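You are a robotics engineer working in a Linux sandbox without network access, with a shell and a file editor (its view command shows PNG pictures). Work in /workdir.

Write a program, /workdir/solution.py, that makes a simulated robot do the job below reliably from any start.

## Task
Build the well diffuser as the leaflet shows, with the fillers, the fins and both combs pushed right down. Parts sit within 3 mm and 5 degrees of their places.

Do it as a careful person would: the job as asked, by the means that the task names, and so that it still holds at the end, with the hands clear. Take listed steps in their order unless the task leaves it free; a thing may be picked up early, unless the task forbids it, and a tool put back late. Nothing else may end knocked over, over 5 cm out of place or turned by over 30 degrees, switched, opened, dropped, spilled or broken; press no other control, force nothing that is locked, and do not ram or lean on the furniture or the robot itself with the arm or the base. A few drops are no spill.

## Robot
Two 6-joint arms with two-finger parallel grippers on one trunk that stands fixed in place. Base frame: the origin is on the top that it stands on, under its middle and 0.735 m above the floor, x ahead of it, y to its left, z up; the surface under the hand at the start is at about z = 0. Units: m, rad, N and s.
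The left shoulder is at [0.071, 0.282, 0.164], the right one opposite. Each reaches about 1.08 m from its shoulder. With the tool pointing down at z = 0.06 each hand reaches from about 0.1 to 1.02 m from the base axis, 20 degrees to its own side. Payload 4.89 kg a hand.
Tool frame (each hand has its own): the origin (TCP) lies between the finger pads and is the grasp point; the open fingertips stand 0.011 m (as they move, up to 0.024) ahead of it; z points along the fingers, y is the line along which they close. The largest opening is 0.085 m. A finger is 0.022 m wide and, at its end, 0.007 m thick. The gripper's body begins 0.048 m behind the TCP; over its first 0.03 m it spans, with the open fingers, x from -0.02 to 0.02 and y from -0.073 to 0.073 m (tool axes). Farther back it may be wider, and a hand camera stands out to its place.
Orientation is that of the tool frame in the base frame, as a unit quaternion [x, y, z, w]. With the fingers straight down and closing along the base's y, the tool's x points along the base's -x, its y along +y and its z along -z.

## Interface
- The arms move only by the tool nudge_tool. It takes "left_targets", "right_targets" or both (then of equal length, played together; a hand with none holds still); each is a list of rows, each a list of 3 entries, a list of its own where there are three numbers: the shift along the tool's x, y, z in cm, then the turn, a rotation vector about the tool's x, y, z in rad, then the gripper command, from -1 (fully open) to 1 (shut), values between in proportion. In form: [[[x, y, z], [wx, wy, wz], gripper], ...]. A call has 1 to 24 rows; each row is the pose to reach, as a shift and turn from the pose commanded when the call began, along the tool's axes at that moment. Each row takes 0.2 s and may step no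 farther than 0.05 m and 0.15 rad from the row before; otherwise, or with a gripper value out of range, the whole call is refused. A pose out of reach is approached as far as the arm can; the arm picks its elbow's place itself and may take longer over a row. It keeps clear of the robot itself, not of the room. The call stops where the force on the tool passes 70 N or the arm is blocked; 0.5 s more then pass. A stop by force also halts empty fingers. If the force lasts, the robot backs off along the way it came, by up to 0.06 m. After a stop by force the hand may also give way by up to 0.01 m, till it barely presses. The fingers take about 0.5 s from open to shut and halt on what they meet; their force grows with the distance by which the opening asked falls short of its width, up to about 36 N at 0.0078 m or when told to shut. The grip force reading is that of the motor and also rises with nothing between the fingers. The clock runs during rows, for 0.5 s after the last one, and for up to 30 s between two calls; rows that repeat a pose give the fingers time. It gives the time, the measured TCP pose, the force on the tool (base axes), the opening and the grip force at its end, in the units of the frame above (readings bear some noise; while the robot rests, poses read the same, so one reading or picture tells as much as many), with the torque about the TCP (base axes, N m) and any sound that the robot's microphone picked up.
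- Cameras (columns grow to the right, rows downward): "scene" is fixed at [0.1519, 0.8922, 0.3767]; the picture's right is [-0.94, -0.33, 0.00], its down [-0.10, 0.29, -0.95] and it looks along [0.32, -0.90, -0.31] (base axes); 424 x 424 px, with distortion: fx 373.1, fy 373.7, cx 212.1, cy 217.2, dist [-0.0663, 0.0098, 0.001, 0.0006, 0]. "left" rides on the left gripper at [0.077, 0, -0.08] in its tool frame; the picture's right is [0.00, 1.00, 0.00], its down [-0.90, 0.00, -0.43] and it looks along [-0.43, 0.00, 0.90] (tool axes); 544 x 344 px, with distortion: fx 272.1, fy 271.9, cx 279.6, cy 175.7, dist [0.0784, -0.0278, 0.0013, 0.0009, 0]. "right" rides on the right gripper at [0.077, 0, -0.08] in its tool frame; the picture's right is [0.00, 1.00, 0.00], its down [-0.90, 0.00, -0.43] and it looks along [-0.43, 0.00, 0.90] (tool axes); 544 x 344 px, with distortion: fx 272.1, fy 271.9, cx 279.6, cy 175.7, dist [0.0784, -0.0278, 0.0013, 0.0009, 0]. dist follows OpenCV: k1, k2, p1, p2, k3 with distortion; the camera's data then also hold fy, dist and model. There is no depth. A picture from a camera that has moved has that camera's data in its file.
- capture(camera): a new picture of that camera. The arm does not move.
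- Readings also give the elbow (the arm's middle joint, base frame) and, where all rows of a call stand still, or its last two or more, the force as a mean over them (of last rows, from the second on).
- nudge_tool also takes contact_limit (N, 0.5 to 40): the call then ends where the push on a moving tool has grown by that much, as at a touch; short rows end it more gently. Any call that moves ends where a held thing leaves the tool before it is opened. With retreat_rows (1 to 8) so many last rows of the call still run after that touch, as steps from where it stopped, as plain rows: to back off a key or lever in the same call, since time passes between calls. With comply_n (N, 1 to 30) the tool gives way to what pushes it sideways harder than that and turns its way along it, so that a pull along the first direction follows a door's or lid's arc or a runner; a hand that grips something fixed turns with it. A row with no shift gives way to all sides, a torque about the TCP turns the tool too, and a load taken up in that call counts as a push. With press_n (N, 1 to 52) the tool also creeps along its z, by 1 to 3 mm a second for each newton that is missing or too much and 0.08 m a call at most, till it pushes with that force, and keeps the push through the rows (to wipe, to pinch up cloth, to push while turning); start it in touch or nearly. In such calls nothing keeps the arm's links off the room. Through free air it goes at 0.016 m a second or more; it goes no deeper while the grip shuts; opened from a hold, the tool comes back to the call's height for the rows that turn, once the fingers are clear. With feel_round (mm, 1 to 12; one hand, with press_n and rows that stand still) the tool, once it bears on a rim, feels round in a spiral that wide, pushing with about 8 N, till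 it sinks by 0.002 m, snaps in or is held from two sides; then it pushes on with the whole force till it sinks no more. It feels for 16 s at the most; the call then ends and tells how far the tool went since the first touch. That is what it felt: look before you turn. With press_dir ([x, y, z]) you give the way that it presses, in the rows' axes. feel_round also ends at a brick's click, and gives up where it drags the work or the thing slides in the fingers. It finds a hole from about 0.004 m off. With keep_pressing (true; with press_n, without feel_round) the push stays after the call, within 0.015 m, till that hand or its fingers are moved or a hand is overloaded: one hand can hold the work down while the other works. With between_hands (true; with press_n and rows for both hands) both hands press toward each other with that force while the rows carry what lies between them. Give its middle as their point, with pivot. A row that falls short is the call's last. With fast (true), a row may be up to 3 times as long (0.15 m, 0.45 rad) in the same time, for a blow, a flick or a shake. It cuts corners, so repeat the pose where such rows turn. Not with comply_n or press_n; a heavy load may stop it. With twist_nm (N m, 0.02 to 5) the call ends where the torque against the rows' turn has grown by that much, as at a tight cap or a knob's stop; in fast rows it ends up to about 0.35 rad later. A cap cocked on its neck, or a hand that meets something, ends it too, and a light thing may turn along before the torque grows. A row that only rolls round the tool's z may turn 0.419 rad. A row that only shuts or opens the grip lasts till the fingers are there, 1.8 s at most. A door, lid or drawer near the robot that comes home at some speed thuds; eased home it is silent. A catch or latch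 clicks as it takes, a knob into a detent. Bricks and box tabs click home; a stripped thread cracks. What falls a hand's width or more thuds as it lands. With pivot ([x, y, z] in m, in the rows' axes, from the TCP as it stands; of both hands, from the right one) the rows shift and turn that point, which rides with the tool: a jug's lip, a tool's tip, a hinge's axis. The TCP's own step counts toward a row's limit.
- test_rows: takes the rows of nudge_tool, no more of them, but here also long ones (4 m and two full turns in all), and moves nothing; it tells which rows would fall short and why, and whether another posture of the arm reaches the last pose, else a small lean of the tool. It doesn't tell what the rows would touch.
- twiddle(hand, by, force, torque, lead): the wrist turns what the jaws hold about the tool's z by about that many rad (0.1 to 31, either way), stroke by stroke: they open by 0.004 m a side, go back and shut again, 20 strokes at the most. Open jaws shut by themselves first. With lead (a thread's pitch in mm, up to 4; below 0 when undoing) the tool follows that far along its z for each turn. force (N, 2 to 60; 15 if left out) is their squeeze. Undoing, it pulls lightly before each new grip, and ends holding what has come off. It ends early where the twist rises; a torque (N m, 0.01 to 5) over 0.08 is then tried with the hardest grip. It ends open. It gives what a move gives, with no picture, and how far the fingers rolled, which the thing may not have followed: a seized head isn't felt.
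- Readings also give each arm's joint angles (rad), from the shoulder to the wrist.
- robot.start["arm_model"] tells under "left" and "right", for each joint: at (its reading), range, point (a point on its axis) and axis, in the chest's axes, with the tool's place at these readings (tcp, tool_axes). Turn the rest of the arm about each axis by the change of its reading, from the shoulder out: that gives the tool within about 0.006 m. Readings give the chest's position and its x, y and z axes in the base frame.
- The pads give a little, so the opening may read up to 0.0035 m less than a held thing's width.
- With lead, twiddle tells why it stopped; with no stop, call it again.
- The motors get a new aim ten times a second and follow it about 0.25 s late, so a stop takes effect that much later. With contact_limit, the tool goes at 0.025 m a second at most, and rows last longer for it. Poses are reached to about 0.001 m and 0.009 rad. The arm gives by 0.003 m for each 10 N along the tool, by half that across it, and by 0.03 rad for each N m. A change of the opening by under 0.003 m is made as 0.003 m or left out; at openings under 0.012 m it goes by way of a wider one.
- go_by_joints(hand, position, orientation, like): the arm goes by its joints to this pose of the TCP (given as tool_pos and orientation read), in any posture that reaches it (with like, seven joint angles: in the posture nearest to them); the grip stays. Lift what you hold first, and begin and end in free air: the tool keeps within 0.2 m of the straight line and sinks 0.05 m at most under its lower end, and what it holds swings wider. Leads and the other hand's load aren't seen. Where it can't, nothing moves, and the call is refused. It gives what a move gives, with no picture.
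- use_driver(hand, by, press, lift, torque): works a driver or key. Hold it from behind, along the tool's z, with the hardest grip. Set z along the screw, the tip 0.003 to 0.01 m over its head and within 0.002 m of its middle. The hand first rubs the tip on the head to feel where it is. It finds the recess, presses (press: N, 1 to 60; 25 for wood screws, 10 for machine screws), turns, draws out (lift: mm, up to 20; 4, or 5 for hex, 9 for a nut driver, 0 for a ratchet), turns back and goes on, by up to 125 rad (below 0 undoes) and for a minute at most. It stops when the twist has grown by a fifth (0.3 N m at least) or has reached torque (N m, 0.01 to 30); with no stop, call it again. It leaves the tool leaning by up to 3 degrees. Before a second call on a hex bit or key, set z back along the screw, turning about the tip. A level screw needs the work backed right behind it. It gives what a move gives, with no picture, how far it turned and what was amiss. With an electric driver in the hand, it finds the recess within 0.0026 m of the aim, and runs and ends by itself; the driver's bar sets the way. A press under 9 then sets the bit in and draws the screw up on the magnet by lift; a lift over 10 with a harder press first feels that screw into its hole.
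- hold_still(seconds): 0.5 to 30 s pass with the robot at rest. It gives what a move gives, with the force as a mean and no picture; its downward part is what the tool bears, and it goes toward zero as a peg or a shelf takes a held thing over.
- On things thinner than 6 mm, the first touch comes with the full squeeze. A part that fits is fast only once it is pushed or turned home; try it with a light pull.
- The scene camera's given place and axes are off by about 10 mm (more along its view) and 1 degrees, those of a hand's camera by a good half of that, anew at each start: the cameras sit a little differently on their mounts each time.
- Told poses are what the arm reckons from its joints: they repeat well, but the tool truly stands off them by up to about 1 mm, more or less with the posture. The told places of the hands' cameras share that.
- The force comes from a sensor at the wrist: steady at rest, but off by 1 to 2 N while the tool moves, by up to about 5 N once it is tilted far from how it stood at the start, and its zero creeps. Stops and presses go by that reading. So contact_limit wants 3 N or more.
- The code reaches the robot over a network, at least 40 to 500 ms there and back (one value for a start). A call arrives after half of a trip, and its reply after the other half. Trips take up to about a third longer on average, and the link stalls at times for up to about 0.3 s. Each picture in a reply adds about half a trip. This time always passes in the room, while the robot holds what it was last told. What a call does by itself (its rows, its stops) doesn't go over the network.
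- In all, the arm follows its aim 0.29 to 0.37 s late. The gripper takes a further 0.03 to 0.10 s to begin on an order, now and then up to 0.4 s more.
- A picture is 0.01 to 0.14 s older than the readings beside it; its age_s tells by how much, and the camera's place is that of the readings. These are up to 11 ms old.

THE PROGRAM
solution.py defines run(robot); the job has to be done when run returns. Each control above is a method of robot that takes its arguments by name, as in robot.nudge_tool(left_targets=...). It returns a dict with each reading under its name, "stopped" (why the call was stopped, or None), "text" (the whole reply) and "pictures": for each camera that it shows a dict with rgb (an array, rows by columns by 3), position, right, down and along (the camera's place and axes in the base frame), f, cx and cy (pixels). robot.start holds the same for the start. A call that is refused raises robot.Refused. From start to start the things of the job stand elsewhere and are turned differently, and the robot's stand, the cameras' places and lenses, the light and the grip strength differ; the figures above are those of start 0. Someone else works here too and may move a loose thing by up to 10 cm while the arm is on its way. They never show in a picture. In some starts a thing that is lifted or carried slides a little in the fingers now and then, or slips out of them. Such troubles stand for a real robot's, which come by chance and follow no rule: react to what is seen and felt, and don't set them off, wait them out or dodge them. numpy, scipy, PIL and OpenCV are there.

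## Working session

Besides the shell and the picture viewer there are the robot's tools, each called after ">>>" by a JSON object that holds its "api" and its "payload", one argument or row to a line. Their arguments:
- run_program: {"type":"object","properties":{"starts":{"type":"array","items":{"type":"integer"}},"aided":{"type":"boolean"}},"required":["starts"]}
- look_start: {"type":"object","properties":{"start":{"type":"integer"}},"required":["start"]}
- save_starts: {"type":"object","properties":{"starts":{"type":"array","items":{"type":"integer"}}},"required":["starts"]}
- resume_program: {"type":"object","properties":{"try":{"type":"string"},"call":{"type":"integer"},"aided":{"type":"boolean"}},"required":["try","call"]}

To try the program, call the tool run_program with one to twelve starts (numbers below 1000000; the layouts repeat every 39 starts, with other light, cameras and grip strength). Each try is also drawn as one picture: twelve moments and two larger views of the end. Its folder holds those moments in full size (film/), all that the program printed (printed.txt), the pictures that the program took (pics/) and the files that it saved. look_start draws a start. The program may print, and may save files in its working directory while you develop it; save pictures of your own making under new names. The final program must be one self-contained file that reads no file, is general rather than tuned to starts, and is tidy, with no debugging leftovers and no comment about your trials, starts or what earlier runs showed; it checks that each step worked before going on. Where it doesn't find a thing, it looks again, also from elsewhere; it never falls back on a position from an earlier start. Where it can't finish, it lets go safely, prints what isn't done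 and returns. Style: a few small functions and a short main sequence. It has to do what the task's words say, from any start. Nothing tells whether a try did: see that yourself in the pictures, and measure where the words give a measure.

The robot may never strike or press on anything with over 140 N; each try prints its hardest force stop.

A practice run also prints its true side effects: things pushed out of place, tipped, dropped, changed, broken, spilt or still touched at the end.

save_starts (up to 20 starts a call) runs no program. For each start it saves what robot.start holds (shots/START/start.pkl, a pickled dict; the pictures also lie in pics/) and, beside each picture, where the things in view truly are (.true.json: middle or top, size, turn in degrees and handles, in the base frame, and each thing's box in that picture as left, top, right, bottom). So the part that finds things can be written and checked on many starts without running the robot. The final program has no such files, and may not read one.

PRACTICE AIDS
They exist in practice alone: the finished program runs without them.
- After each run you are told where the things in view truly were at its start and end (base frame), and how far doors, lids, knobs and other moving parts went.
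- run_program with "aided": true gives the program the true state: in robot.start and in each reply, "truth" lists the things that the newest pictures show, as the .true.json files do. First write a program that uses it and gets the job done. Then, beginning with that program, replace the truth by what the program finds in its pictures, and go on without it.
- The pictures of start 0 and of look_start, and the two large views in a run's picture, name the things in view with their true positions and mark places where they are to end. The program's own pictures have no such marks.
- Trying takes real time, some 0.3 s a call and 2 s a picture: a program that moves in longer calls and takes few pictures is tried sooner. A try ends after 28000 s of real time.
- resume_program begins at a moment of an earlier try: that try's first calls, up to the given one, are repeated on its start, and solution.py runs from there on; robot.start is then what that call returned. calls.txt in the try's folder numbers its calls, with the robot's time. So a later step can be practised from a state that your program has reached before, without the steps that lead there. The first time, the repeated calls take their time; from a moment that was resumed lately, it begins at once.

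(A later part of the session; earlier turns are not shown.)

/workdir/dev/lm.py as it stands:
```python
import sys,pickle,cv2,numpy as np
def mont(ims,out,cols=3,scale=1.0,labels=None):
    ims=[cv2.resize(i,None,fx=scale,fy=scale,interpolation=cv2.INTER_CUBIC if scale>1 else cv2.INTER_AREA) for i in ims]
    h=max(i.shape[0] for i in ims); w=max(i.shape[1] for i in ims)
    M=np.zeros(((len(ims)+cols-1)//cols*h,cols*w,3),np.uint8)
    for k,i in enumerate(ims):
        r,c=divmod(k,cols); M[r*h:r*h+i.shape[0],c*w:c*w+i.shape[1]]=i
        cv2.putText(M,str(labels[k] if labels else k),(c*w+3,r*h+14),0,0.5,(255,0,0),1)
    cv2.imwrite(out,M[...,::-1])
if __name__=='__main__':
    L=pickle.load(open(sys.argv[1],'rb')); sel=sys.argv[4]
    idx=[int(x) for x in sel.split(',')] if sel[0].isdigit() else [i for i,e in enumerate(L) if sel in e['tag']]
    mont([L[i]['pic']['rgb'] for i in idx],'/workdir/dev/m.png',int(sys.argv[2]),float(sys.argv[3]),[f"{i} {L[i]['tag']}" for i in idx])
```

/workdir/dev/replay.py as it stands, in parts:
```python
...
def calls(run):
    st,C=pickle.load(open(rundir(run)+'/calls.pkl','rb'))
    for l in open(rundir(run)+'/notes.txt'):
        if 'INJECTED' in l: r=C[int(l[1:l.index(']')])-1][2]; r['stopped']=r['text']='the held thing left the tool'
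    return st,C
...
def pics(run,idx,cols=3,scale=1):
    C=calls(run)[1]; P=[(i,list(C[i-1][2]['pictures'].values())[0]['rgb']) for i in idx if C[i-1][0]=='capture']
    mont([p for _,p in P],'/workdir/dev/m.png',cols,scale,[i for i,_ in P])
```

>>> {"api": "run_program", "payload": {
  "starts": [105,112,113,114,115,116,117,118,119,120,121,122]
}}

```text
start 105: the program ran to its end; ended at 939 s after 676 calls; force stops 0; side effects: none; picture: runs/058_start105/film.png
truly, at the start (base frame, m): grooved backboard middle [0.214, 0.072, 0.016], turned -13.0 degrees; low well filler middle [0.265, -0.082, 0.012], turned -91.0 degrees; low well filler middle [0.133, -0.095, 0.012], turned -121.0 degrees; middling well filler middle [0.11, -0.213, 0.018], turned -97.0 degrees; middling well filler middle [0.376, -0.139, 0.018], turned 104.0 degrees; high well filler middle [0.297, -0.213, 0.024], turned -99.0 degrees; plywood fin middle [0.314, 0.492, 0.045], turned -10.0 degrees; plywood fin middle [0.309, 0.464, 0.045], turned -10.0 degrees; plywood fin middle [0.304, 0.437, 0.045], turned -10.0 degrees; plywood fin middle [0.299, 0.409, 0.045], turned -10.0 degrees; plywood fin middle [0.294, 0.382, 0.045], turned -10.0 degrees; plywood fin middle [0.289, 0.354, 0.045], turned -10.0 degrees; plywood fin middle [0.284, 0.326, 0.045], turned -10.0 degrees; plywood fin middle [0.279, 0.299, 0.045], turned -10.0 degrees; walnut comb middle [0.311, -0.325, 0.04], turned -29.0 degrees; walnut comb middle [0.293, -0.357, 0.04], turned -29.0 degrees
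truly, at the end (base frame, m): grooved backboard middle [0.214, 0.073, 0.016], turned -13.0 degrees; low well filler middle [0.115, 0.096, 0.03], turned -13.0 degrees; low well filler middle [0.314, 0.05, 0.03], turned 167.0 degrees; middling well filler middle [0.181, 0.081, 0.036], turned -13.0 degrees; middling well filler middle [0.247, 0.065, 0.036], turned 167.0 degrees; high well filler middle [0.214, 0.073, 0.042], turned -13.0 degrees; plywood fin middle [0.098, 0.101, 0.045], turned -103.0 degrees; plywood fin middle [0.131, 0.093, 0.045], turned -103.0 degrees; plywood fin middle [0.164, 0.085, 0.045], turned -103.0 degrees; plywood fin middle [0.198, 0.077, 0.045], turned -103.0 degrees; plywood fin middle [0.231, 0.069, 0.045], turned -103.0 degrees; plywood fin middle [0.264, 0.062, 0.045], turned -103.0 degrees; plywood fin middle [0.297, 0.054, 0.045], turned -103.0 degrees; plywood fin middle [0.33, 0.046, 0.045], turned -103.0 degrees; walnut comb middle [0.226, 0.126, 0.05], turned -13.0 degrees; walnut comb middle [0.202, 0.021, 0.05], turned -13.0 degrees

start 112: the program ran to its end; ended at 863 s after 647 calls; force stops 0; side effects: none; picture: runs/058_start112/film.png
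truly, at the start (base frame, m): grooved backboard middle [0.309, 0.103, 0.016], turned 0.0 degrees; low well filler middle [0.225, -0.036, 0.012], turned 124.0 degrees; low well filler middle [0.216, -0.116, 0.012], turned -102.0 degrees; middling well filler middle [0.312, -0.224, 0.018], turned -92.0 degrees; middling well filler middle [0.377, -0.117, 0.018], turned -75.0 degrees; high well filler middle [0.44, -0.219, 0.024], turned -107.0 degrees; plywood fin middle [0.371, 0.46, 0.045], turned -25.0 degrees; plywood fin middle [0.359, 0.434, 0.045], turned -25.0 degrees; plywood fin middle [0.347, 0.409, 0.045], turned -25.0 degrees; plywood fin middle [0.335, 0.384, 0.045], turned -25.0 degrees; plywood fin middle [0.323, 0.358, 0.045], turned -25.0 degrees; plywood fin middle [0.311, 0.333, 0.045], turned -25.0 degrees; plywood fin middle [0.3, 0.308, 0.045], turned -25.0 degrees; plywood fin middle [0.288, 0.282, 0.045], turned -25.0 degrees; walnut comb middle [0.294, -0.306, 0.04], turned -15.0 degrees; walnut comb middle [0.285, -0.34, 0.04], turned -15.0 degrees
truly, at the end (base frame, m): grooved backboard middle [0.311, 0.105, 0.016], turned 0.0 degrees; low well filler middle [0.209, 0.105, 0.03], turned 0.0 degrees; low well filler middle [0.413, 0.105, 0.03], turned 0.0 degrees; middling well filler middle [0.345, 0.105, 0.036], turned 0.0 degrees; middling well filler middle [0.277, 0.104, 0.036], turned 0.0 degrees; high well filler middle [0.311, 0.105, 0.042], turned 0.0 degrees; plywood fin middle [0.431, 0.105, 0.045], turned -90.0 degrees; plywood fin middle [0.397, 0.105, 0.045], turned -90.0 degrees; plywood fin middle [0.363, 0.105, 0.045], turned -90.0 degrees; plywood fin middle [0.329, 0.105, 0.045], turned -90.0 degrees; plywood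 fin middle [0.294, 0.105, 0.045], turned -90.0 degrees; plywood fin middle [0.261, 0.105, 0.045], turned -90.0 degrees; plywood fin middle [0.227, 0.105, 0.045], turned -90.0 degrees; plywood fin middle [0.193, 0.105, 0.045], turned -90.0 degrees; walnut comb middle [0.312, 0.051, 0.05], turned -180.0 degrees; walnut comb middle [0.311, 0.159, 0.05], turned 0.0 degrees

start 113: the program ran to its end; ended at 1030 s after 766 calls; force stops 0; side effects: none; picture: runs/058_start113/film.png
truly, at the start (base frame, m): grooved backboard middle [0.206, 0.041, 0.016], turned -94.0 degrees; low well filler middle [0.201, -0.145, 0.012], turned -89.0 degrees; low well filler middle [0.158, -0.201, 0.012], turned -96.0 degrees; middling well filler middle [0.19, -0.276, 0.018], turned -92.0 degrees; middling well filler middle [0.421, -0.152, 0.018], turned -114.0 degrees; high well filler middle [0.315, -0.285, 0.024], turned -80.0 degrees; plywood fin middle [0.299, 0.431, 0.045], turned -29.0 degrees; plywood fin middle [0.285, 0.406, 0.045], turned -29.0 degrees; plywood fin middle [0.272, 0.382, 0.045], turned -29.0 degrees; plywood fin middle [0.258, 0.357, 0.045], turned -29.0 degrees; plywood fin middle [0.244, 0.333, 0.045], turned -29.0 degrees; plywood fin middle [0.231, 0.309, 0.045], turned -29.0 degrees; plywood fin middle [0.217, 0.284, 0.045], turned -29.0 degrees; plywood fin middle [0.203, 0.26, 0.045], turned -29.0 degrees; walnut comb middle [0.367, -0.342, 0.04], turned 1.0 degrees; walnut comb middle [0.367, -0.378, 0.04], turned 1.0 degrees
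truly, at the end (base frame, m): grooved backboard middle [0.201, 0.042, 0.016], turned -93.0 degrees; low well filler middle [0.195, -0.06, 0.03], turned -93.0 degrees; low well filler middle [0.207, 0.144, 0.03], turned -93.0 degrees; middling well filler middle [0.203, 0.076, 0.036], turned -94.0 degrees; middling well filler middle [0.198, 0.008, 0.036], turned -93.0 degrees; high well filler middle [0.2, 0.042, 0.042], turned -93.0 degrees; plywood fin middle [0.207, 0.161, 0.045], turned -3.0 degrees; plywood fin middle [0.205, 0.127, 0.045], turned -3.0 degrees; plywood fin middle [0.203, 0.093, 0.045], turned 177.0 degrees; plywood fin middle [0.201, 0.059, 0.045], turned 177.0 degrees; plywood fin middle [0.199, 0.025, 0.045], turned 177.0 degrees; plywood fin middle [0.198, -0.009, 0.045], turned 177.0 degrees; plywood fin middle [0.196, -0.043, 0.045], turned 177.0 degrees; plywood fin middle [0.194, -0.077, 0.045], turned 177.0 degrees; walnut comb middle [0.254, 0.038, 0.05], turned 87.0 degrees; walnut comb middle [0.146, 0.046, 0.05], turned 87.0 degrees

start 114: the program ran to its end; ended at 963 s after 651 calls; force stops 0; side effects: none; picture: runs/058_start114/film.png
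truly, at the start (base frame, m): grooved backboard middle [0.343, 0.027, 0.016], turned -75.0 degrees; low well filler middle [0.158, -0.207, 0.012], turned -71.0 degrees; middling well filler middle [0.193, -0.275, 0.018], turned -94.0 degrees; middling well filler middle [0.403, -0.165, 0.018], turned -90.0 degrees; high well filler middle [0.4, -0.222, 0.024], turned -86.0 degrees; plywood fin middle [0.346, 0.461, 0.045], turned -12.0 degrees; plywood fin middle [0.339, 0.434, 0.045], turned -12.0 degrees; plywood fin middle [0.333, 0.407, 0.045], turned -12.0 degrees; plywood fin middle [0.327, 0.379, 0.045], turned -12.0 degrees; plywood fin middle [0.321, 0.352, 0.045], turned -12.0 degrees; plywood fin middle [0.315, 0.325, 0.045], turned -12.0 degrees; plywood fin middle [0.309, 0.297, 0.045], turned -12.0 degrees; plywood fin middle [0.303, 0.27, 0.045], turned -12.0 degrees; walnut comb middle [0.341, -0.386, 0.04], turned -33.0 degrees; walnut comb middle [0.321, -0.416, 0.04], turned -33.0 degrees; leaflet middle [0.599, 0.014, 0.133], turned -97.0 degrees
truly, at the end (base frame, m): grooved backboard middle [0.341, 0.027, 0.016], turned -75.0 degrees; low well filler middle [0.368, -0.072, 0.03], turned 105.0 degrees; low well filler middle [0.315, 0.125, 0.03], turned -75.0 degrees; middling well filler middle [0.332, 0.059, 0.036], turned -75.0 degrees; middling well filler middle [0.35, -0.007, 0.036], turned -75.0 degrees; high well filler middle [0.341, 0.026, 0.042], turned -75.0 degrees; plywood fin middle [0.31, 0.141, 0.045], turned 15.0 degrees; plywood fin middle [0.319, 0.108, 0.045], turned 15.0 degrees; plywood fin middle [0.328, 0.076, 0.045], turned 15.0 degrees; plywood fin middle [0.337, 0.043, 0.045], turned 15.0 degrees; plywood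 fin middle [0.345, 0.01, 0.045], turned 15.0 degrees; plywood fin middle [0.354, -0.023, 0.045], turned 15.0 degrees; plywood fin middle [0.363, -0.056, 0.045], turned 15.0 degrees; plywood fin middle [0.372, -0.088, 0.045], turned 15.0 degrees; walnut comb middle [0.393, 0.04, 0.05], turned 105.0 degrees; walnut comb middle [0.289, 0.012, 0.05], turned 105.0 degrees

start 115: the program ran to its end; ended at 1008 s after 637 calls; force stops 0; side effects: none; picture: runs/058_start115/film.png
truly, at the start (base frame, m): grooved backboard middle [0.221, 0.021, 0.016], turned 170.0 degrees; low well filler middle [0.237, -0.126, 0.012], turned -78.0 degrees; low well filler middle [0.249, -0.21, 0.012], turned -71.0 degrees; middling well filler middle [0.066, -0.244, 0.018], turned -63.0 degrees; middling well filler middle [0.475, -0.22, 0.018], turned -81.0 degrees; high well filler middle [0.314, -0.297, 0.024], turned -96.0 degrees; plywood fin middle [0.289, 0.425, 0.045], turned 3.0 degrees; plywood fin middle [0.291, 0.397, 0.045], turned 3.0 degrees; plywood fin middle [0.293, 0.369, 0.045], turned 3.0 degrees; plywood fin middle [0.294, 0.341, 0.045], turned 3.0 degrees; plywood fin middle [0.296, 0.313, 0.045], turned 3.0 degrees; plywood fin middle [0.298, 0.285, 0.045], turned 3.0 degrees; plywood fin middle [0.299, 0.257, 0.045], turned 3.0 degrees; plywood fin middle [0.301, 0.229, 0.045], turned 3.0 degrees; walnut comb middle [0.34, -0.362, 0.04], turned 1.0 degrees; walnut comb middle [0.341, -0.398, 0.04], turned 1.0 degrees
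truly, at the end (base frame, m): grooved backboard middle [0.22, 0.02, 0.016], turned 170.0 degrees; low well filler middle [0.32, 0.002, 0.03], turned -10.0 degrees; low well filler middle [0.119, 0.037, 0.03], turned -10.0 degrees; middling well filler middle [0.253, 0.014, 0.036], turned -10.0 degrees; middling well filler middle [0.186, 0.025, 0.036], turned -10.0 degrees; high well filler middle [0.22, 0.02, 0.042], turned -10.0 degrees; plywood fin middle [0.103, 0.04, 0.045], turned -100.0 degrees; plywood fin middle [0.136, 0.034, 0.045], turned 80.0 degrees; plywood fin middle [0.17, 0.029, 0.045], turned 80.0 degrees; plywood fin middle [0.203, 0.023, 0.045], turned -100.0 degrees; plywood fin middle [0.237, 0.017, 0.045], turned -100.0 degrees; plywood fin middle [0.27, 0.011, 0.045], turned -100.0 degrees; plywood fin middle [0.304, 0.005, 0.045], turned -100.0 degrees; plywood fin middle [0.337, 0.0, 0.045], turned -100.0 degrees; walnut comb middle [0.229, 0.073, 0.05], turned 170.0 degrees; walnut comb middle [0.211, -0.034, 0.05], turned -10.0 degrees

start 116: the program ran to its end; ended at 1141 s after 684 calls; force stops 0; side effects: none; picture: runs/058_start116/film.png
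truly, at the start (base frame, m): grooved backboard middle [0.279, 0.101, 0.016], turned -93.0 degrees; low well filler middle [0.289, -0.084, 0.012], turned -90.0 degrees; low well filler middle [0.169, -0.095, 0.012], turned -102.0 degrees; middling well filler middle [0.283, -0.22, 0.018], turned -95.0 degrees; middling well filler middle [0.432, -0.097, 0.018], turned -80.0 degrees; high well filler middle [0.43, -0.179, 0.024], turned -83.0 degrees; plywood fin middle [0.452, 0.509, 0.045], turned -34.0 degrees; plywood fin middle [0.437, 0.486, 0.045], turned -34.0 degrees; plywood fin middle [0.421, 0.463, 0.045], turned -34.0 degrees; plywood fin middle [0.406, 0.44, 0.045], turned -34.0 degrees; plywood fin middle [0.39, 0.416, 0.045], turned -34.0 degrees; plywood fin middle [0.375, 0.393, 0.045], turned -34.0 degrees; plywood fin middle [0.359, 0.37, 0.045], turned -34.0 degrees; plywood fin middle [0.344, 0.346, 0.045], turned -34.0 degrees; walnut comb middle [0.305, -0.286, 0.04], turned -10.0 degrees; walnut comb middle [0.299, -0.322, 0.04], turned -10.0 degrees
truly, at the end (base frame, m): grooved backboard middle [0.273, 0.101, 0.016], turned -93.0 degrees; low well filler middle [0.269, -0.001, 0.03], turned -93.0 degrees; low well filler middle [0.279, 0.202, 0.03], turned -93.0 degrees; middling well filler middle [0.275, 0.135, 0.036], turned -93.0 degrees; middling well filler middle [0.272, 0.067, 0.036], turned -93.0 degrees; high well filler middle [0.274, 0.101, 0.042], turned -93.0 degrees; plywood fin middle [0.28, 0.22, 0.045], turned -3.0 degrees; plywood fin middle [0.278, 0.186, 0.045], turned -3.0 degrees; plywood fin middle [0.276, 0.152, 0.045], turned -3.0 degrees; plywood fin middle [0.275, 0.118, 0.045], turned -3.0 degrees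; plywood fin middle [0.273, 0.084, 0.045], turned -3.0 degrees; plywood fin middle [0.271, 0.05, 0.045], turned -3.0 degrees; plywood fin middle [0.27, 0.016, 0.045], turned -3.0 degrees; plywood fin middle [0.268, -0.018, 0.045], turned -3.0 degrees; walnut comb middle [0.327, 0.098, 0.05], turned -93.0 degrees; walnut comb middle [0.22, 0.104, 0.05], turned 87.0 degrees

start 117: the program ran to its end; ended at 1029 s after 744 calls; force stops 0; side effects: none; picture: runs/058_start117/film.png
truly, at the start (base frame, m): grooved backboard middle [0.314, -0.067, 0.016], turned -178.0 degrees; low well filler middle [0.164, -0.188, 0.012], turned -96.0 degrees; low well filler middle [0.228, -0.257, 0.012], turned -88.0 degrees; middling well filler middle [0.218, -0.32, 0.018], turned -100.0 degrees; middling well filler middle [0.405, -0.218, 0.018], turned -109.0 degrees; high well filler middle [0.393, -0.31, 0.024], turned -109.0 degrees; plywood fin middle [0.34, 0.425, 0.045], turned 13.0 degrees; plywood fin middle [0.347, 0.397, 0.045], turned 13.0 degrees; plywood fin middle [0.353, 0.37, 0.045], turned 13.0 degrees; plywood fin middle [0.359, 0.343, 0.045], turned 13.0 degrees; plywood fin middle [0.366, 0.316, 0.045], turned 13.0 degrees; plywood fin middle [0.372, 0.288, 0.045], turned 13.0 degrees; plywood fin middle [0.379, 0.261, 0.045], turned 13.0 degrees; plywood fin middle [0.385, 0.234, 0.045], turned 13.0 degrees; walnut comb middle [0.378, -0.399, 0.04], turned 10.0 degrees; walnut comb middle [0.384, -0.435, 0.04], turned 10.0 degrees
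truly, at the end (base frame, m): grooved backboard middle [0.315, -0.069, 0.016], turned -178.0 degrees; low well filler middle [0.213, -0.073, 0.03], turned 2.0 degrees; low well filler middle [0.417, -0.064, 0.03], turned 2.0 degrees; middling well filler middle [0.349, -0.067, 0.036], turned 2.0 degrees; middling well filler middle [0.281, -0.07, 0.036], turned 2.0 degrees; high well filler middle [0.315, -0.069, 0.042], turned 2.0 degrees; plywood fin middle [0.435, -0.063, 0.045], turned -88.0 degrees; plywood fin middle [0.401, -0.064, 0.045], turned -88.0 degrees; plywood fin middle [0.367, -0.066, 0.045], turned -88.0 degrees; plywood fin middle [0.333, -0.067, 0.045], turned -88.0 degrees; plywood fin middle [0.299, -0.069, 0.045], turned -88.0 degrees; plywood fin middle [0.265, -0.07, 0.045], turned -88.0 degrees; plywood fin middle [0.231, -0.072, 0.045], turned 92.0 degrees; plywood fin middle [0.197, -0.073, 0.045], turned -88.0 degrees; walnut comb middle [0.318, -0.122, 0.05], turned 2.0 degrees; walnut comb middle [0.313, -0.014, 0.05], turned 2.0 degrees

start 118: the program ran to its end; ended at 969 s after 654 calls; force stops 0; side effects: none; picture: runs/058_start118/film.png
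truly, at the start (base frame, m): grooved backboard middle [0.351, 0.08, 0.016], turned -79.0 degrees; low well filler middle [0.158, 0.006, 0.012], turned -37.0 degrees; low well filler middle [0.104, -0.106, 0.012], turned -120.0 degrees; middling well filler middle [0.188, -0.215, 0.018], turned -91.0 degrees; middling well filler middle [0.409, -0.137, 0.018], turned 81.0 degrees; high well filler middle [0.462, -0.214, 0.024], turned -74.0 degrees; plywood fin middle [0.331, 0.491, 0.045], turned -25.0 degrees; plywood fin middle [0.319, 0.466, 0.045], turned -25.0 degrees; plywood fin middle [0.308, 0.44, 0.045], turned -25.0 degrees; plywood fin middle [0.296, 0.415, 0.045], turned -25.0 degrees; plywood fin middle [0.284, 0.389, 0.045], turned -25.0 degrees; plywood fin middle [0.272, 0.364, 0.045], turned -25.0 degrees; plywood fin middle [0.26, 0.339, 0.045], turned -25.0 degrees; plywood fin middle [0.249, 0.313, 0.045], turned -25.0 degrees; walnut comb middle [0.387, -0.31, 0.04], turned -10.0 degrees; walnut comb middle [0.381, -0.346, 0.04], turned -10.0 degrees
truly, at the end (base frame, m): grooved backboard middle [0.351, 0.081, 0.016], turned -79.0 degrees; low well filler middle [0.37, -0.019, 0.03], turned -79.0 degrees; low well filler middle [0.331, 0.181, 0.03], turned -79.0 degrees; middling well filler middle [0.344, 0.114, 0.036], turned -79.0 degrees; middling well filler middle [0.357, 0.047, 0.036], turned 101.0 degrees; high well filler middle [0.351, 0.081, 0.042], turned -79.0 degrees; plywood fin middle [0.328, 0.198, 0.045], turned 11.0 degrees; plywood fin middle [0.335, 0.164, 0.045], turned 11.0 degrees; plywood fin middle [0.341, 0.131, 0.045], turned 11.0 degrees; plywood fin middle [0.348, 0.097, 0.045], turned 11.0 degrees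; plywood fin middle [0.354, 0.064, 0.045], turned 11.0 degrees; plywood fin middle [0.361, 0.031, 0.045], turned -169.0 degrees; plywood fin middle [0.367, -0.003, 0.045], turned 11.0 degrees; plywood fin middle [0.373, -0.036, 0.045], turned -169.0 degrees; walnut comb middle [0.404, 0.091, 0.05], turned 101.0 degrees; walnut comb middle [0.298, 0.07, 0.05], turned 101.0 degrees

start 119: the program ran to its end; ended at 1133 s after 665 calls; force stops 0; side effects: none; picture: runs/058_start119/film.png
truly, at the start (base frame, m): grooved backboard middle [0.25, 0.112, 0.016], turned -179.0 degrees; low well filler middle [0.132, -0.062, 0.012], turned 156.0 degrees; low well filler middle [0.105, -0.174, 0.012], turned -119.0 degrees; middling well filler middle [0.082, -0.272, 0.018], turned -69.0 degrees; middling well filler middle [0.253, -0.093, 0.018], turned 10.0 degrees; high well filler middle [0.357, -0.216, 0.024], turned -92.0 degrees; plywood fin middle [0.261, 0.452, 0.045], turned -24.0 degrees; plywood fin middle [0.25, 0.426, 0.045], turned -24.0 degrees; plywood fin middle [0.239, 0.401, 0.045], turned -24.0 degrees; plywood fin middle [0.227, 0.375, 0.045], turned -24.0 degrees; plywood fin middle [0.216, 0.35, 0.045], turned -24.0 degrees; plywood fin middle [0.205, 0.324, 0.045], turned -24.0 degrees; plywood fin middle [0.194, 0.298, 0.045], turned -24.0 degrees; plywood fin middle [0.182, 0.273, 0.045], turned -24.0 degrees; walnut comb middle [0.342, -0.321, 0.04], turned -3.0 degrees; walnut comb middle [0.341, -0.357, 0.04], turned -3.0 degrees
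truly, at the end (base frame, m): grooved backboard middle [0.251, 0.111, 0.016], turned -179.0 degrees; low well filler middle [0.149, 0.11, 0.03], turned -180.0 degrees; low well filler middle [0.352, 0.112, 0.03], turned 1.0 degrees; middling well filler middle [0.285, 0.111, 0.036], turned 1.0 degrees; middling well filler middle [0.217, 0.11, 0.036], turned 1.0 degrees; high well filler middle [0.251, 0.111, 0.042], turned 1.0 degrees; plywood fin middle [0.37, 0.112, 0.045], turned 91.0 degrees; plywood fin middle [0.336, 0.112, 0.045], turned 91.0 degrees; plywood fin middle [0.302, 0.111, 0.045], turned 91.0 degrees; plywood fin middle [0.268, 0.09, 0.051], turned 91.0 degrees; plywood fin middle [0.234, 0.096, 0.051], turned 91.0 degrees; plywood fin middle [0.2, 0.11, 0.045], turned 91.0 degrees; plywood fin middle [0.166, 0.109, 0.045], turned 90.0 degrees; plywood fin middle [0.132, 0.11, 0.045], turned 90.0 degrees; walnut comb middle [0.252, 0.037, 0.093], turned 0.0 degrees; walnut comb middle [0.341, -0.357, 0.04], turned -3.0 degrees
Not finished: a comb does not go in. Still to go in: comb, comb

start 120: the program ran to its end; ended at 1177 s after 790 calls; force stops 0; side effects: none; picture: runs/058_start120/film.png
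truly, at the start (base frame, m): grooved backboard middle [0.188, 0.1, 0.016], turned -94.0 degrees; low well filler middle [0.202, -0.091, 0.012], turned -90.0 degrees; low well filler middle [0.175, -0.158, 0.012], turned -89.0 degrees; middling well filler middle [0.176, -0.212, 0.018], turned -95.0 degrees; middling well filler middle [0.344, -0.061, 0.018], turned 67.0 degrees; high well filler middle [0.395, -0.215, 0.024], turned 76.0 degrees; plywood fin middle [0.252, 0.533, 0.045], turned 11.0 degrees; plywood fin middle [0.257, 0.505, 0.045], turned 11.0 degrees; plywood fin middle [0.263, 0.478, 0.045], turned 11.0 degrees; plywood fin middle [0.268, 0.45, 0.045], turned 11.0 degrees; plywood fin middle [0.273, 0.423, 0.045], turned 11.0 degrees; plywood fin middle [0.279, 0.395, 0.045], turned 11.0 degrees; plywood fin middle [0.284, 0.368, 0.045], turned 11.0 degrees; plywood fin middle [0.29, 0.34, 0.045], turned 11.0 degrees; walnut comb middle [0.353, -0.328, 0.04], turned -30.0 degrees; walnut comb middle [0.335, -0.359, 0.04], turned -30.0 degrees
truly, at the end (base frame, m): grooved backboard middle [0.178, 0.099, 0.016], turned -94.0 degrees; low well filler middle [0.172, -0.003, 0.03], turned -94.0 degrees; low well filler middle [0.185, 0.201, 0.03], turned -94.0 degrees; middling well filler middle [0.18, 0.133, 0.036], turned -94.0 degrees; middling well filler middle [0.176, 0.065, 0.036], turned 86.0 degrees; high well filler middle [0.178, 0.099, 0.042], turned 86.0 degrees; plywood fin middle [0.185, 0.218, 0.045], turned -4.0 degrees; plywood fin middle [0.183, 0.184, 0.045], turned 176.0 degrees; plywood fin middle [0.181, 0.15, 0.045], turned 176.0 degrees; plywood fin middle [0.179, 0.116, 0.045], turned 176.0 degrees; plywood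 fin middle [0.177, 0.082, 0.045], turned 176.0 degrees; plywood fin middle [0.175, 0.048, 0.045], turned 176.0 degrees; plywood fin middle [0.173, 0.014, 0.045], turned 176.0 degrees; plywood fin middle [0.171, -0.019, 0.045], turned -4.0 degrees; walnut comb middle [0.232, 0.096, 0.05], turned 86.0 degrees; walnut comb middle [0.124, 0.103, 0.05], turned 87.0 degrees

start 121: the program ran to its end; ended at 1101 s after 831 calls; force stops 0; side effects: none; picture: runs/058_start121/film.png
truly, at the start (base frame, m): grooved backboard middle [0.214, 0.017, 0.016], turned -168.0 degrees; low well filler middle [0.099, -0.13, 0.012], turned -85.0 degrees; middling well filler middle [0.012, -0.281, 0.018], turned 101.0 degrees; middling well filler middle [0.347, -0.199, 0.018], turned 72.0 degrees; high well filler middle [0.316, -0.318, 0.024], turned -97.0 degrees; plywood fin middle [0.332, 0.414, 0.045], turned -4.0 degrees; plywood fin middle [0.33, 0.386, 0.045], turned -4.0 degrees; plywood fin middle [0.328, 0.358, 0.045], turned -4.0 degrees; plywood fin middle [0.326, 0.33, 0.045], turned -4.0 degrees; plywood fin middle [0.324, 0.303, 0.045], turned -4.0 degrees; plywood fin middle [0.322, 0.275, 0.045], turned -4.0 degrees; plywood fin middle [0.32, 0.247, 0.045], turned -4.0 degrees; plywood fin middle [0.318, 0.219, 0.045], turned -4.0 degrees; walnut comb middle [0.364, -0.398, 0.04], turned -13.0 degrees; walnut comb middle [0.356, -0.434, 0.04], turned -13.0 degrees; leaflet middle [0.55, -0.078, 0.133], turned -98.0 degrees
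truly, at the end (base frame, m): grooved backboard middle [0.213, 0.021, 0.016], turned -168.0 degrees; low well filler middle [0.113, 0.0, 0.03], turned 12.0 degrees; low well filler middle [0.313, 0.041, 0.03], turned -169.0 degrees; middling well filler middle [0.247, 0.027, 0.036], turned -169.0 degrees; middling well filler middle [0.18, 0.013, 0.036], turned -168.0 degrees; high well filler middle [0.213, 0.021, 0.042], turned 11.0 degrees; plywood fin middle [0.33, 0.045, 0.045], turned -79.0 degrees; plywood fin middle [0.297, 0.038, 0.045], turned -79.0 degrees; plywood fin middle [0.263, 0.031, 0.045], turned -79.0 degrees; plywood fin middle [0.23, 0.024, 0.045], turned -79.0 degrees; plywood fin middle [0.197, 0.018, 0.045], turned -79.0 degrees; plywood fin middle [0.163, 0.011, 0.045], turned -79.0 degrees; plywood fin middle [0.13, 0.004, 0.045], turned -79.0 degrees; plywood fin middle [0.097, -0.003, 0.045], turned -79.0 degrees; walnut comb middle [0.224, -0.032, 0.05], turned 12.0 degrees; walnut comb middle [0.203, 0.074, 0.05], turned 11.0 degrees

start 122: the program ran to its end; ended at 1072 s after 645 calls; force stops 0; side effects: none; picture: runs/058_start122/film.png
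truly, at the start (base frame, m): grooved backboard middle [0.249, 0.091, 0.016], turned 27.0 degrees; low well filler middle [0.296, -0.091, 0.012], turned -90.0 degrees; low well filler middle [0.292, -0.161, 0.012], turned -101.0 degrees; middling well filler middle [0.154, -0.185, 0.018], turned -64.0 degrees; middling well filler middle [0.382, -0.18, 0.018], turned -180.0 degrees; high well filler middle [0.482, -0.199, 0.024], turned 178.0 degrees; plywood fin middle [0.482, 0.462, 0.045], turned -8.0 degrees; plywood fin middle [0.478, 0.434, 0.045], turned -8.0 degrees; plywood fin middle [0.474, 0.406, 0.045], turned -8.0 degrees; plywood fin middle [0.47, 0.379, 0.045], turned -8.0 degrees; plywood fin middle [0.466, 0.351, 0.045], turned -8.0 degrees; plywood fin middle [0.462, 0.323, 0.045], turned -8.0 degrees; plywood fin middle [0.458, 0.295, 0.045], turned -8.0 degrees; plywood fin middle [0.454, 0.268, 0.045], turned -8.0 degrees; walnut comb middle [0.318, -0.335, 0.04], turned -12.0 degrees; walnut comb middle [0.311, -0.37, 0.04], turned -12.0 degrees
truly, at the end (base frame, m): grooved backboard middle [0.247, 0.095, 0.016], turned 27.0 degrees; low well filler middle [0.157, 0.048, 0.03], turned 28.0 degrees; low well filler middle [0.338, 0.142, 0.03], turned -153.0 degrees; middling well filler middle [0.217, 0.079, 0.036], turned 27.0 degrees; middling well filler middle [0.278, 0.111, 0.036], turned -153.0 degrees; high well filler middle [0.247, 0.095, 0.042], turned -153.0 degrees; plywood fin middle [0.352, 0.15, 0.045], turned -63.0 degrees; plywood fin middle [0.323, 0.135, 0.045], turned -63.0 degrees; plywood fin middle [0.292, 0.119, 0.045], turned -63.0 degrees; plywood fin middle [0.262, 0.103, 0.045], turned -63.0 degrees;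 plywood fin middle [0.232, 0.088, 0.045], turned -63.0 degrees; plywood fin middle [0.202, 0.072, 0.045], turned -63.0 degrees; plywood fin middle [0.172, 0.057, 0.045], turned -63.0 degrees; plywood fin middle [0.141, 0.041, 0.045], turned -63.0 degrees; walnut comb middle [0.272, 0.047, 0.05], turned 27.0 degrees; walnut comb middle [0.222, 0.143, 0.05], turned -153.0 degrees
```

```bash
cd /workdir && python3 dev/g.py 058
```

```text
058_start105 takes 16 ends>=0.71 seat [1.38 1.4  0.98 0.81 0.9 ] board>=0.74 inhand  arms rrrrrrllllllllrl 
058_start112 takes 15 ends>=0.68 seat [0.98 3.   1.4  0.78 0.89] board>=0.65 inhand  arms lrrrrllllllllrl 
058_start113 takes 17 ends>=0.64 seat [0.92 1.8  1.7  0.81 0.89] board>=0.73 inhand  arms rrrrrrrllllllllrr 
     [89] TEXT stopped in row 7 (right hand): the held thing left the tool; the commanded pose is now the measured one
     [89] DROPPED low filler [ 0.213 -0.072 0.146]
     [115] stray 1.24 [ 0.266 -0.155 0.015] [ 0. -1. 0.]
     [149] felt False off [ 0.3 -0.3 -3.7] [-0.1 0. 1.7]
     [207] TEXT stopped in row 4 (right hand): the held thing left the tool; the commanded pose is now the measured one
     [207] DROPPED middling filler [ 0.246 -0.27 0.145]
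     [233] stray 1.22 [ 0.197 -0.275 0.018] [-0. 0. 1.]
058_start114 takes 15 ends>=0.64 seat [1.69 1.7  1.5  0.82 0.94] board>=0.73 inhand  arms rrrlrllllllllrr 
     [101] felt False off [ 0.2 0.1 -1.2] [0.2 0.4 0.9]
058_start115 takes 15 ends>=0.62 seat [2.27 0.9  1.4  0.79 0.91] board>=0.78 inhand  arms rrrrrllllllllrr 
058_start116 takes 17 ends>=0.59 seat [0.94 1.4  1.5  0.81 0.92] board>=0.67 inhand  arms rrrrrllllllllrrrr 
058_start117 takes 17 ends>=0.64 seat [1.23 1.3  0.8  0.79 0.88] board>=0.72 inhand  arms rrrrrrlllllllllrr 
     [147] TEXT stopped in row 21 (right hand): the held thing left the tool; the commanded pose is now the measured one
     [147] DROPPED middling filler [ 0.345 -0.018 0.121]
     [173] stray 1.04 [ 0.327 -0.042 0.04 ] [ 0.001 -0.749 0.662]
     [302] TEXT heard: thud
     [302] TEXT stopped in row 11 (left hand): the held thing left the tool; the commanded pose is now the measured one
     [302] DROPPED fin [0.297 0.111 0.196]
     [328] stray 1.09 [0.322 0.118 0.002] [ 0. -1. -0.]
058_start118 takes 16 ends>=0.68 seat [0.71 1.2  1.   0.83 0.93] board>=0.69 inhand  arms llrrrrllllllllrr 
     [57] pinch False [ 0.4 -0. -15.9] [-0.1 0.5 1.4]
058_start119 takes 15 ends>=0.62 seat [1.08 4.4  1.4  0.75 0.94] board>=0.52 inhand  arms rrrlrlllllllllr Not finished: a comb does not go in. Still to go in: comb, comb
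     [641] felt False off [-6.5 -0.1 25.6] [ 1.4 -0.1 1.2]
058_start120 takes 18 ends>=0.50 seat [0.81 0.69 0.52 0.8  0.9 ] board>=0.52 inhand  arms rrrrrrllllllllllrr 
     [61] TEXT stopped in row 3 (right hand): the held thing left the tool; the commanded pose is now the measured one
     [61] DROPPED low filler [ 0.202 -0.091 0.056]
     [87] stray 1.22 [ 0.201 -0.084 0.012] [-0. -0. 1.]
     [284] DROPPED fin [0.298 0.371 0.11 ]
     [285] TEXT stopped in row 1 (left hand): the held thing left the tool; the commanded pose is now the measured one
     [285] move ended stopped in row 1 (left hand): the held thing left the tool; the commanded pose is now the measured one [0. 0. 0.]
     [311] stray 0.906 [0.287 0.369 0.045] [-0.001 0.002 1. ]
     [334] fed False left 8.2
     [568] TEXT heard: thud
     [568] TEXT stopped in row 22 (left hand): the held thing left the tool; the commanded pose is now the measured one
     [568] DROPPED fin [0.325 0.247 0.196]
     [594] stray 0.861 [0.351 0.298 0.037] [-0. 0. 1.]
     [706] felt False off [-6.2 0. 0.5] [-0.6 -0.5 -0.2]
058_start121 takes 17 ends>=0.73 seat [1.15 1.4  2.   0.76 0.95] board>=0.75 inhand  arms rrrlllrllllllllrr 
     [179] pinch False [ 0.7 0.3 -11.9] [-0.5 -0.5 0.6]
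     [250] pinch False [ 0.8 -0.2 -10.4] [-0.4 -0.5 0.5]
     [802] felt False off [-2.6 0.3 -0. ] [ 0.7 -0.3 1.5]
058_start122 takes 16 ends>=0.62 seat [0.86 1.1  2.3  0.81 0.88] board>=0.72 inhand  arms rrrrrrllllllllrr 
```

View /workdir/runs/058_start119/film.png

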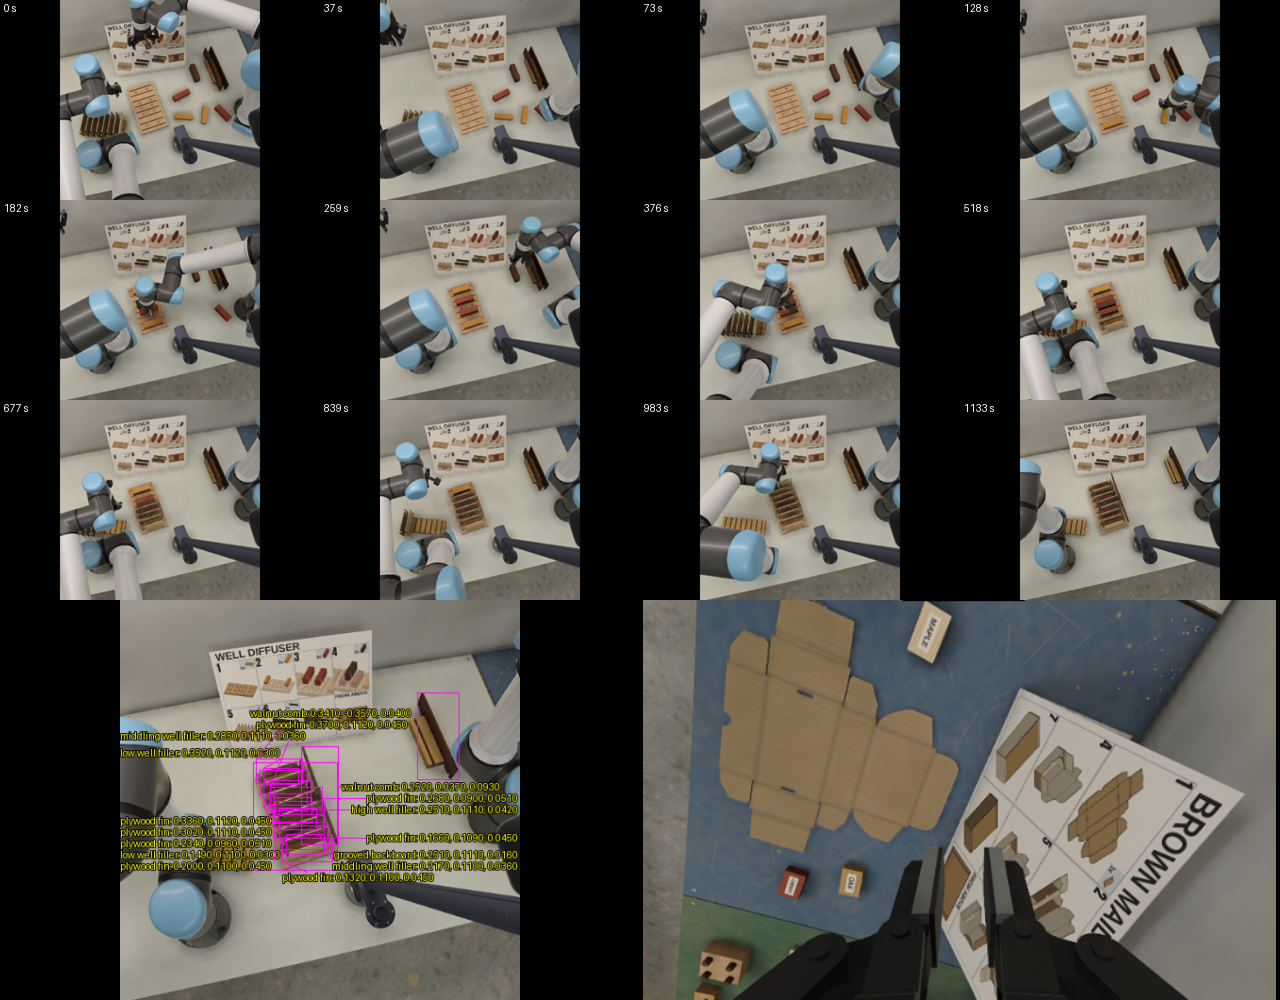

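```bash
cd /workdir && awk -F'[][]' '$2>=600' runs/058_start119/notes.txt | cut -c1-220; grep -n seated runs/058_start119/notes.txt; cat dev/replay.py
```

```text
[603] leans []
[603] board 0.698 outline 1 [-0.379 -0.383] -1.4
[608]   seated -0.539 [-0.252  0.675] fin 0.682 0.879
[608]   ends 0.914
[613] == comb right at [ 0.341 -0.324  0.04 ] grip 0 [ 0.068 -0.     0.036] -1.22e-16
[621] part comb 0.684 0.859 [0.1 0.1 1. ] [-0.7 -3.9] 2.81
[621]   ends 0.779
[626]   pinch True [ 0.019  0.144 -0.235] [ 0.8 -0.2  0.7]
[627] gripped 0.0061
[632] board 0.76 outline 3 [ 1.4 -0.7] -3.29
[636]   push 9.3 -> [1.1 0.3 2.8] [0.  0.1 0. ]
[636]   rested [0.438 0.463 0.269] [ 0.008 -0.003 -0.109] [1.1 0.3 2.8]
[639]   lowered True off [ 0.1  0.  37.7] [1.3 0.  0.5]
[641]   push 2 -> [ 1.4 -0.1  1.2] [-0.1  0.   0. ]
[641]   felt False off [-6.5 -0.1 25.6] [ 1.4 -0.1  1.2]
[643] board 0.523 outline 5 [ 0.26  -0.248] -1.11
[645] board 0.779 outline 3 [ 0.405 -0.139] 1.35
[649]   push 10.3 -> [-0.9 -0.2  5.3] [0.6 0.2 0.5]
[649]   rested [-0.1  0.6 41.5] [-2.  -5.   1.2] [-0.9 -0.2  5.3]
[651] board 0.63 outline 4 [-0.391 -0.242] -3.89
[654]   push 11.1 -> [ 1.  -0.3  2.8] [0.  0.3 0.7]
[654]   rested [ 0.8  0.1 42.2] [ 5.9  3.  -2.7] [ 1.  -0.3  2.8]
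[656] board 0.661 outline 5 [0.301 0.266] 2.84
[659]   push 10.8 -> [ 0.8 -0.7  5. ] [0.2 0.3 0.4]
[659]   rested [ 0.5  0.4 42.1] [1.9 9.  2.2] [ 0.8 -0.7  5. ]
101:[244]   seated -0.374 [0.087 0.475] fin 0.749 0.936
118:[295]   seated 0.611 [-0.5  1.4] fin 0.681 0.852
135:[344]   seated 1.06 [0.1 1.3] fin 0.676 0.89
152:[393]   seated 0.349 [-0.43   0.178] fin 0.664 0.871
169:[445]   seated -1.08 [4.4 0.7] fin 0.697 0.616
170:[450]   seated 0.158 [ 1.7 -0.1] fin 0.697 0.67
187:[504]   seated -0.151 [-0.7  1.3] fin 0.667 0.875
204:[555]   seated 0.211 [-0.759  0.478] fin 0.693 0.845
221:[608]   seated -0.539 [-0.252  0.675] fin 0.682 0.879
"""replay(run, source=None): feed a run's recorded replies to the program; returns its namespace and bench"""
import pickle,glob,numpy as np,sys,os
from lm import mont
np.set_printoptions(precision=2,suppress=True,linewidth=200)
class End(BaseException): pass
def rundir(run): return sorted(glob.glob(f'/workdir/runs/*{run}'))[-1] if run else sorted(glob.glob('/workdir/runs/*'))[-1]
def calls(run):
    st,C=pickle.load(open(rundir(run)+'/calls.pkl','rb'))
    for l in open(rundir(run)+'/notes.txt'):
        if 'INJECTED' in l: r=C[int(l[1:l.index(']')])-1][2]; r['stopped']=r['text']='the held thing left the tool'
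    return st,C
def source(): return ''.join(open(f).read() for f in sorted(glob.glob('/workdir/src/[a-z]_*.py')))
def replay(run,until=None,current=False,echo=False,patch=None):
    st,C=calls(run); ns={}
    src=source() if current else open(rundir(run)+'/solution.py').read().split('import pickle as _pk')[0].split('# practice only')[0]
    exec(compile(src,'sol','exec'),ns)
    class R:
        start=st; i=0
        class Refused(Exception): pass
        def __getattr__(s,name):
            def call(**kw):
                if R.i>=(until or len(C)): raise End()
                n,k,r=C[R.i]; R.i+=1
                if n!=name: print('diverged at',R.i,n,name); raise End()
                if isinstance(r,tuple): raise R.Refused(r[1])
                return r
            return call
    ns['note']=(lambda *a:print(f'[{R.i}]',*a)) if echo else (lambda *a:None)
    ns['R']=R; ns['leans']=ns['true_stray']=ns['truth']=lambda *a:None; ns['_CALLS']=[(0,0,{'text':''})]
    V=ns['View'].__init__
    def init(s,p,*a): V(s,p,*a); s.rgb=p['rgb']; s.call=R.i; ns['views'][R.i]=s
    ns['views']={}; ns['View'].__init__=init
    B=ns['Bench'].__init__
    def binit(s,*a): B(s,*a); ns['bench']=s
    ns['Bench'].__init__=binit
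    if patch: patch(ns)
    try: ns['run'](R())
    except End as e:
        tb=sys.exc_info()[2]; ns['frames']={}
        while tb: ns['frames'][tb.tb_frame.f_code.co_name]=dict(tb.tb_frame.f_locals); tb=tb.tb_next
    return ns
def tests(run,a,b):
    for i,(n,kw,r) in enumerate(calls(run)[1],1):
        if a<=i<=b:
            s=list(kw)[0][:1]
            if n=='test_rows': print(i,s,len(list(kw.values())[0]),r['text'][27:170] if isinstance(r,dict) else r)
            elif n=='nudge_tool': print(i,s,'move',r[list(kw)[0][:-8]+'_tool_pos'],r['stopped'] or '')
def pics(run,idx,cols=3,scale=1):
    C=calls(run)[1]; P=[(i,list(C[i-1][2]['pictures'].values())[0]['rgb']) for i in idx if C[i-1][0]=='capture']
    mont([p for _,p in P],'/workdir/dev/m.png',cols,scale,[i for i,_ in P])
```

```bash
cd /workdir/dev && awk -F'[][]' '$2>=395 && $2<=510' ../runs/058_start119/notes.txt | cut -c1-200; python3 -c "
from replay import *
pics('058_start119',[632,637,643,603,608,607],2,1.3)
C=calls('058_start119')[1]
for i in range(632,644): 
    n,k,r=C[i-1]
    if n=='nudge_tool': print(i,{a:b for a,b in k.items() if 'targets' not in a},r['right_tool_pos'],r['right_ft_force'],r['right_torque'],r['stopped'],r['text'][:200].replace('\n',' | '))
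"
```

```text
[403] == fin left at [0.228 0.375 0.045] grip 0 [-0.046  0.     0.047] 1.22e-16
[412] part fin 0.61 0.861 [0.3 0.1 2.7] [ 1.2 -0.6] -2.25
[412]   ends 0.941
[417]   pinch True [-0.321  0.069  0.418] [-0.5 -1.1  1.1]
[418] gripped 0.0041
[424] board 0.803 outline 3 [0.217 0.037] -0.737
[427]   push 11 -> [ 0.  -1.1  3.7] [ 0.2 -0.1  0.1]
[427]   rested [ 0.433 -0.269  0.127] [-1.4 -1.4 -3.6] [ 0.  -1.1  3.7]
[428] board 0.81 outline 3 [-0.421 -0.127] 0.261
[432]   fed True left 5.3
[433]   lowered True off [0.  0.2 1.5] [0.3 1.2 5.1]
[435]   push 10.1 -> [ 0.8 -1.   2.7] [ 0.  -0.2  0.3]
[435]   pushed False off [-0.2 -0.1  1.4] [ 0.8 -1.   2.7]
[440] leans []
[440] board 0.794 outline 0 [ 0.327 -0.04 ] 0.47
[445]   seated -1.08 [4.4 0.7] fin 0.697 0.616
[450]   seated 0.158 [ 1.7 -0.1] fin 0.697 0.67
[450]   ends 0.625
[460] == fin left at [0.239 0.401 0.045] grip 0 [-0.046  0.     0.041] 1.22e-16
[469] part fin 0.686 0.83 [0.2 0.1 2.4] [ 1.3 -0.5] -1.98
[469]   ends 0.844
[474]   pinch True [ 0.438 -0.382 -0.105] [ 0.2 -1.8  1.1]
[475] gripped 0.0041
[481] board 0.794 outline 2 [-0.235 -0.08 ] -1.46
[484]   push 11.9 -> [ 0.2 -0.5  1.6] [-0.6 -0.1  0.3]
[484]   rested [-0.193 -0.023  0.009] [-0.   5.   4.1] [ 0.2 -0.5  1.6]
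[485] board 0.782 outline 7 [-0.003  0.296] 0.891
[491]   fed True left 3.8
[492]   lowered True off [ 0.368 -0.229  0.377] [-1.2 -3.1  1.9]
[494]   push 9.7 -> [ 1.7 -2.3  1.5] [-0.7  0.2 -0.1]
[494]   pushed False off [-0.232 -0.229 -0.223] [ 1.7 -2.3  1.5]
[499] leans []
[499] board 0.763 outline 3 [ 0.038 -0.228] 0.353
[504]   seated -0.151 [-0.7  1.3] fin 0.667 0.875
[504]   ends 0.885
633 {'contact_limit': 6} [0.1828, 0.0372, 0.0913] [1.0, -0.4, 0.2] [0.07, 0.21, 0.0] None time: 1057.7 | left_tool_pos: [0.3112, 0.827, 0.4196] | left_orientation: [-0.606, 0.795, 0.0, -0.001] | left_ft_force: [-0.7, -0.8, 0.2] | left_torque: [0.12, -0.1, -0.01] | left_grip_width: 0.0139 | left_grasp_
634 {'contact_limit': 6} [0.1831, 0.0372, 0.0869] [1.4, -0.8, 1.6] [0.06, 0.4, 0.02] stopped in row 2 (right hand): the force on the tool changed by as much as was asked; the commanded pose now lies on the row's line, as far along as the tool got time: 1059.3 | left_tool_pos: [0.3112, 0.827, 0.4196] | left_orientation: [-0.606, 0.795, 0.0, -0.001] | left_ft_force: [-0.3, -0.7, -0.1] | left_torque: [0.1, -0.03, -0.01] | left_grip_width: 0.0139 | left_grasp
635 {'press_n': 12, 'press_dir': [0.003995964036323713, 0.002007981928162647, 0.9999900000899993]} [0.183, 0.0373, 0.0868] [1.7, 0.1, 9.3] [0.09, 0.03, -0.04] None time: 1061.5 | left_tool_pos: [0.3112, 0.827, 0.4197] | left_orientation: [-0.606, 0.795, 0.0, -0.001] | left_ft_force: [-0.3, -1.1, 0.2] | left_mean force: [-0.36, -0.86, 0.07] | left_torque: [0.15, -0.04, -0.
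636 {} [0.183, 0.0374, 0.0868] [1.1, 0.3, 2.8] [0.03, -0.18, 0.03] None time: 1062.7 | left_tool_pos: [0.3112, 0.827, 0.4196] | left_orientation: [-0.606, 0.795, 0.0, -0.001] | left_ft_force: [-0.1, -1.0, 0.0] | left_torque: [0.14, -0.02, -0.01] | left_grip_width: 0.0139 | left_grasp
638 {} [0.1832, 0.0562, 0.1551] [1.6, -0.1, -0.1] [0.03, 0.29, -0.01] None time: 1066.2 | left_tool_pos: [0.3112, 0.827, 0.4196] | left_orientation: [-0.606, 0.795, 0.0, -0.001] | left_ft_force: [-0.3, -0.9, 0.0] | left_torque: [0.13, -0.05, -0.02] | left_grip_width: 0.0139 | left_grasp
639 {'contact_limit': 7} [0.1831, 0.0564, 0.1244] [1.3, 0.0, 0.5] [-0.09, 0.18, -0.03] stopped in row 19 (right hand): the force on the tool changed by as much as was asked; the commanded pose now lies on the row's line, as far along as the tool got time: 1070.8 | left_tool_pos: [0.3112, 0.827, 0.4196] | left_orientation: [-0.606, 0.795, 0.0, -0.001] | left_ft_force: [-0.5, -1.0, 0.0] | left_torque: [0.14, -0.07, -0.01] | left_grip_width: 0.0139 | left_grasp
640 {'press_n': 10, 'press_dir': [0.00799583208752565, 0.004007915833767491, 0.9999600008399823], 'feel_round': 4} [0.1766, 0.0563, 0.1123] [0.9, -0.7, 2.0] [0.12, 0.3, -0.03] stopped in row 6 (right hand): it sank and bears again, or is held from two sides; the commanded pose is now the measured one time: 1078.8 | left_tool_pos: [0.3112, 0.827, 0.4196] | left_orientation: [-0.606, 0.795, 0.0, -0.001] | left_ft_force: [-0.4, -0.7, 0.2] | left_mean force: [-0.4, -0.92, 0.06] | left_torque: [0.11, -0.06, -0.0
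641 {} [0.1765, 0.0563, 0.1123] [1.4, -0.1, 1.2] [0.07, 0.37, -0.02] None time: 1080.0 | left_tool_pos: [0.3112, 0.827, 0.4196] | left_orientation: [-0.606, 0.795, 0.0, -0.001] | left_ft_force: [-0.3, -0.7, -0.1] | left_torque: [0.1, -0.04, -0.02] | left_grip_width: 0.0139 | left_grasp
642 {} [0.1831, 0.0369, 0.1804] [1.1, 0.2, -0.7] [-0.03, 0.25, -0.01] None time: 1083.0 | left_tool_pos: [0.3112, 0.827, 0.4196] | left_orientation: [-0.606, 0.795, 0.0, -0.001] | left_ft_force: [-0.4, -0.9, 0.0] | left_torque: [0.12, -0.06, -0.01] | left_grip_width: 0.0139 | left_grasp
```

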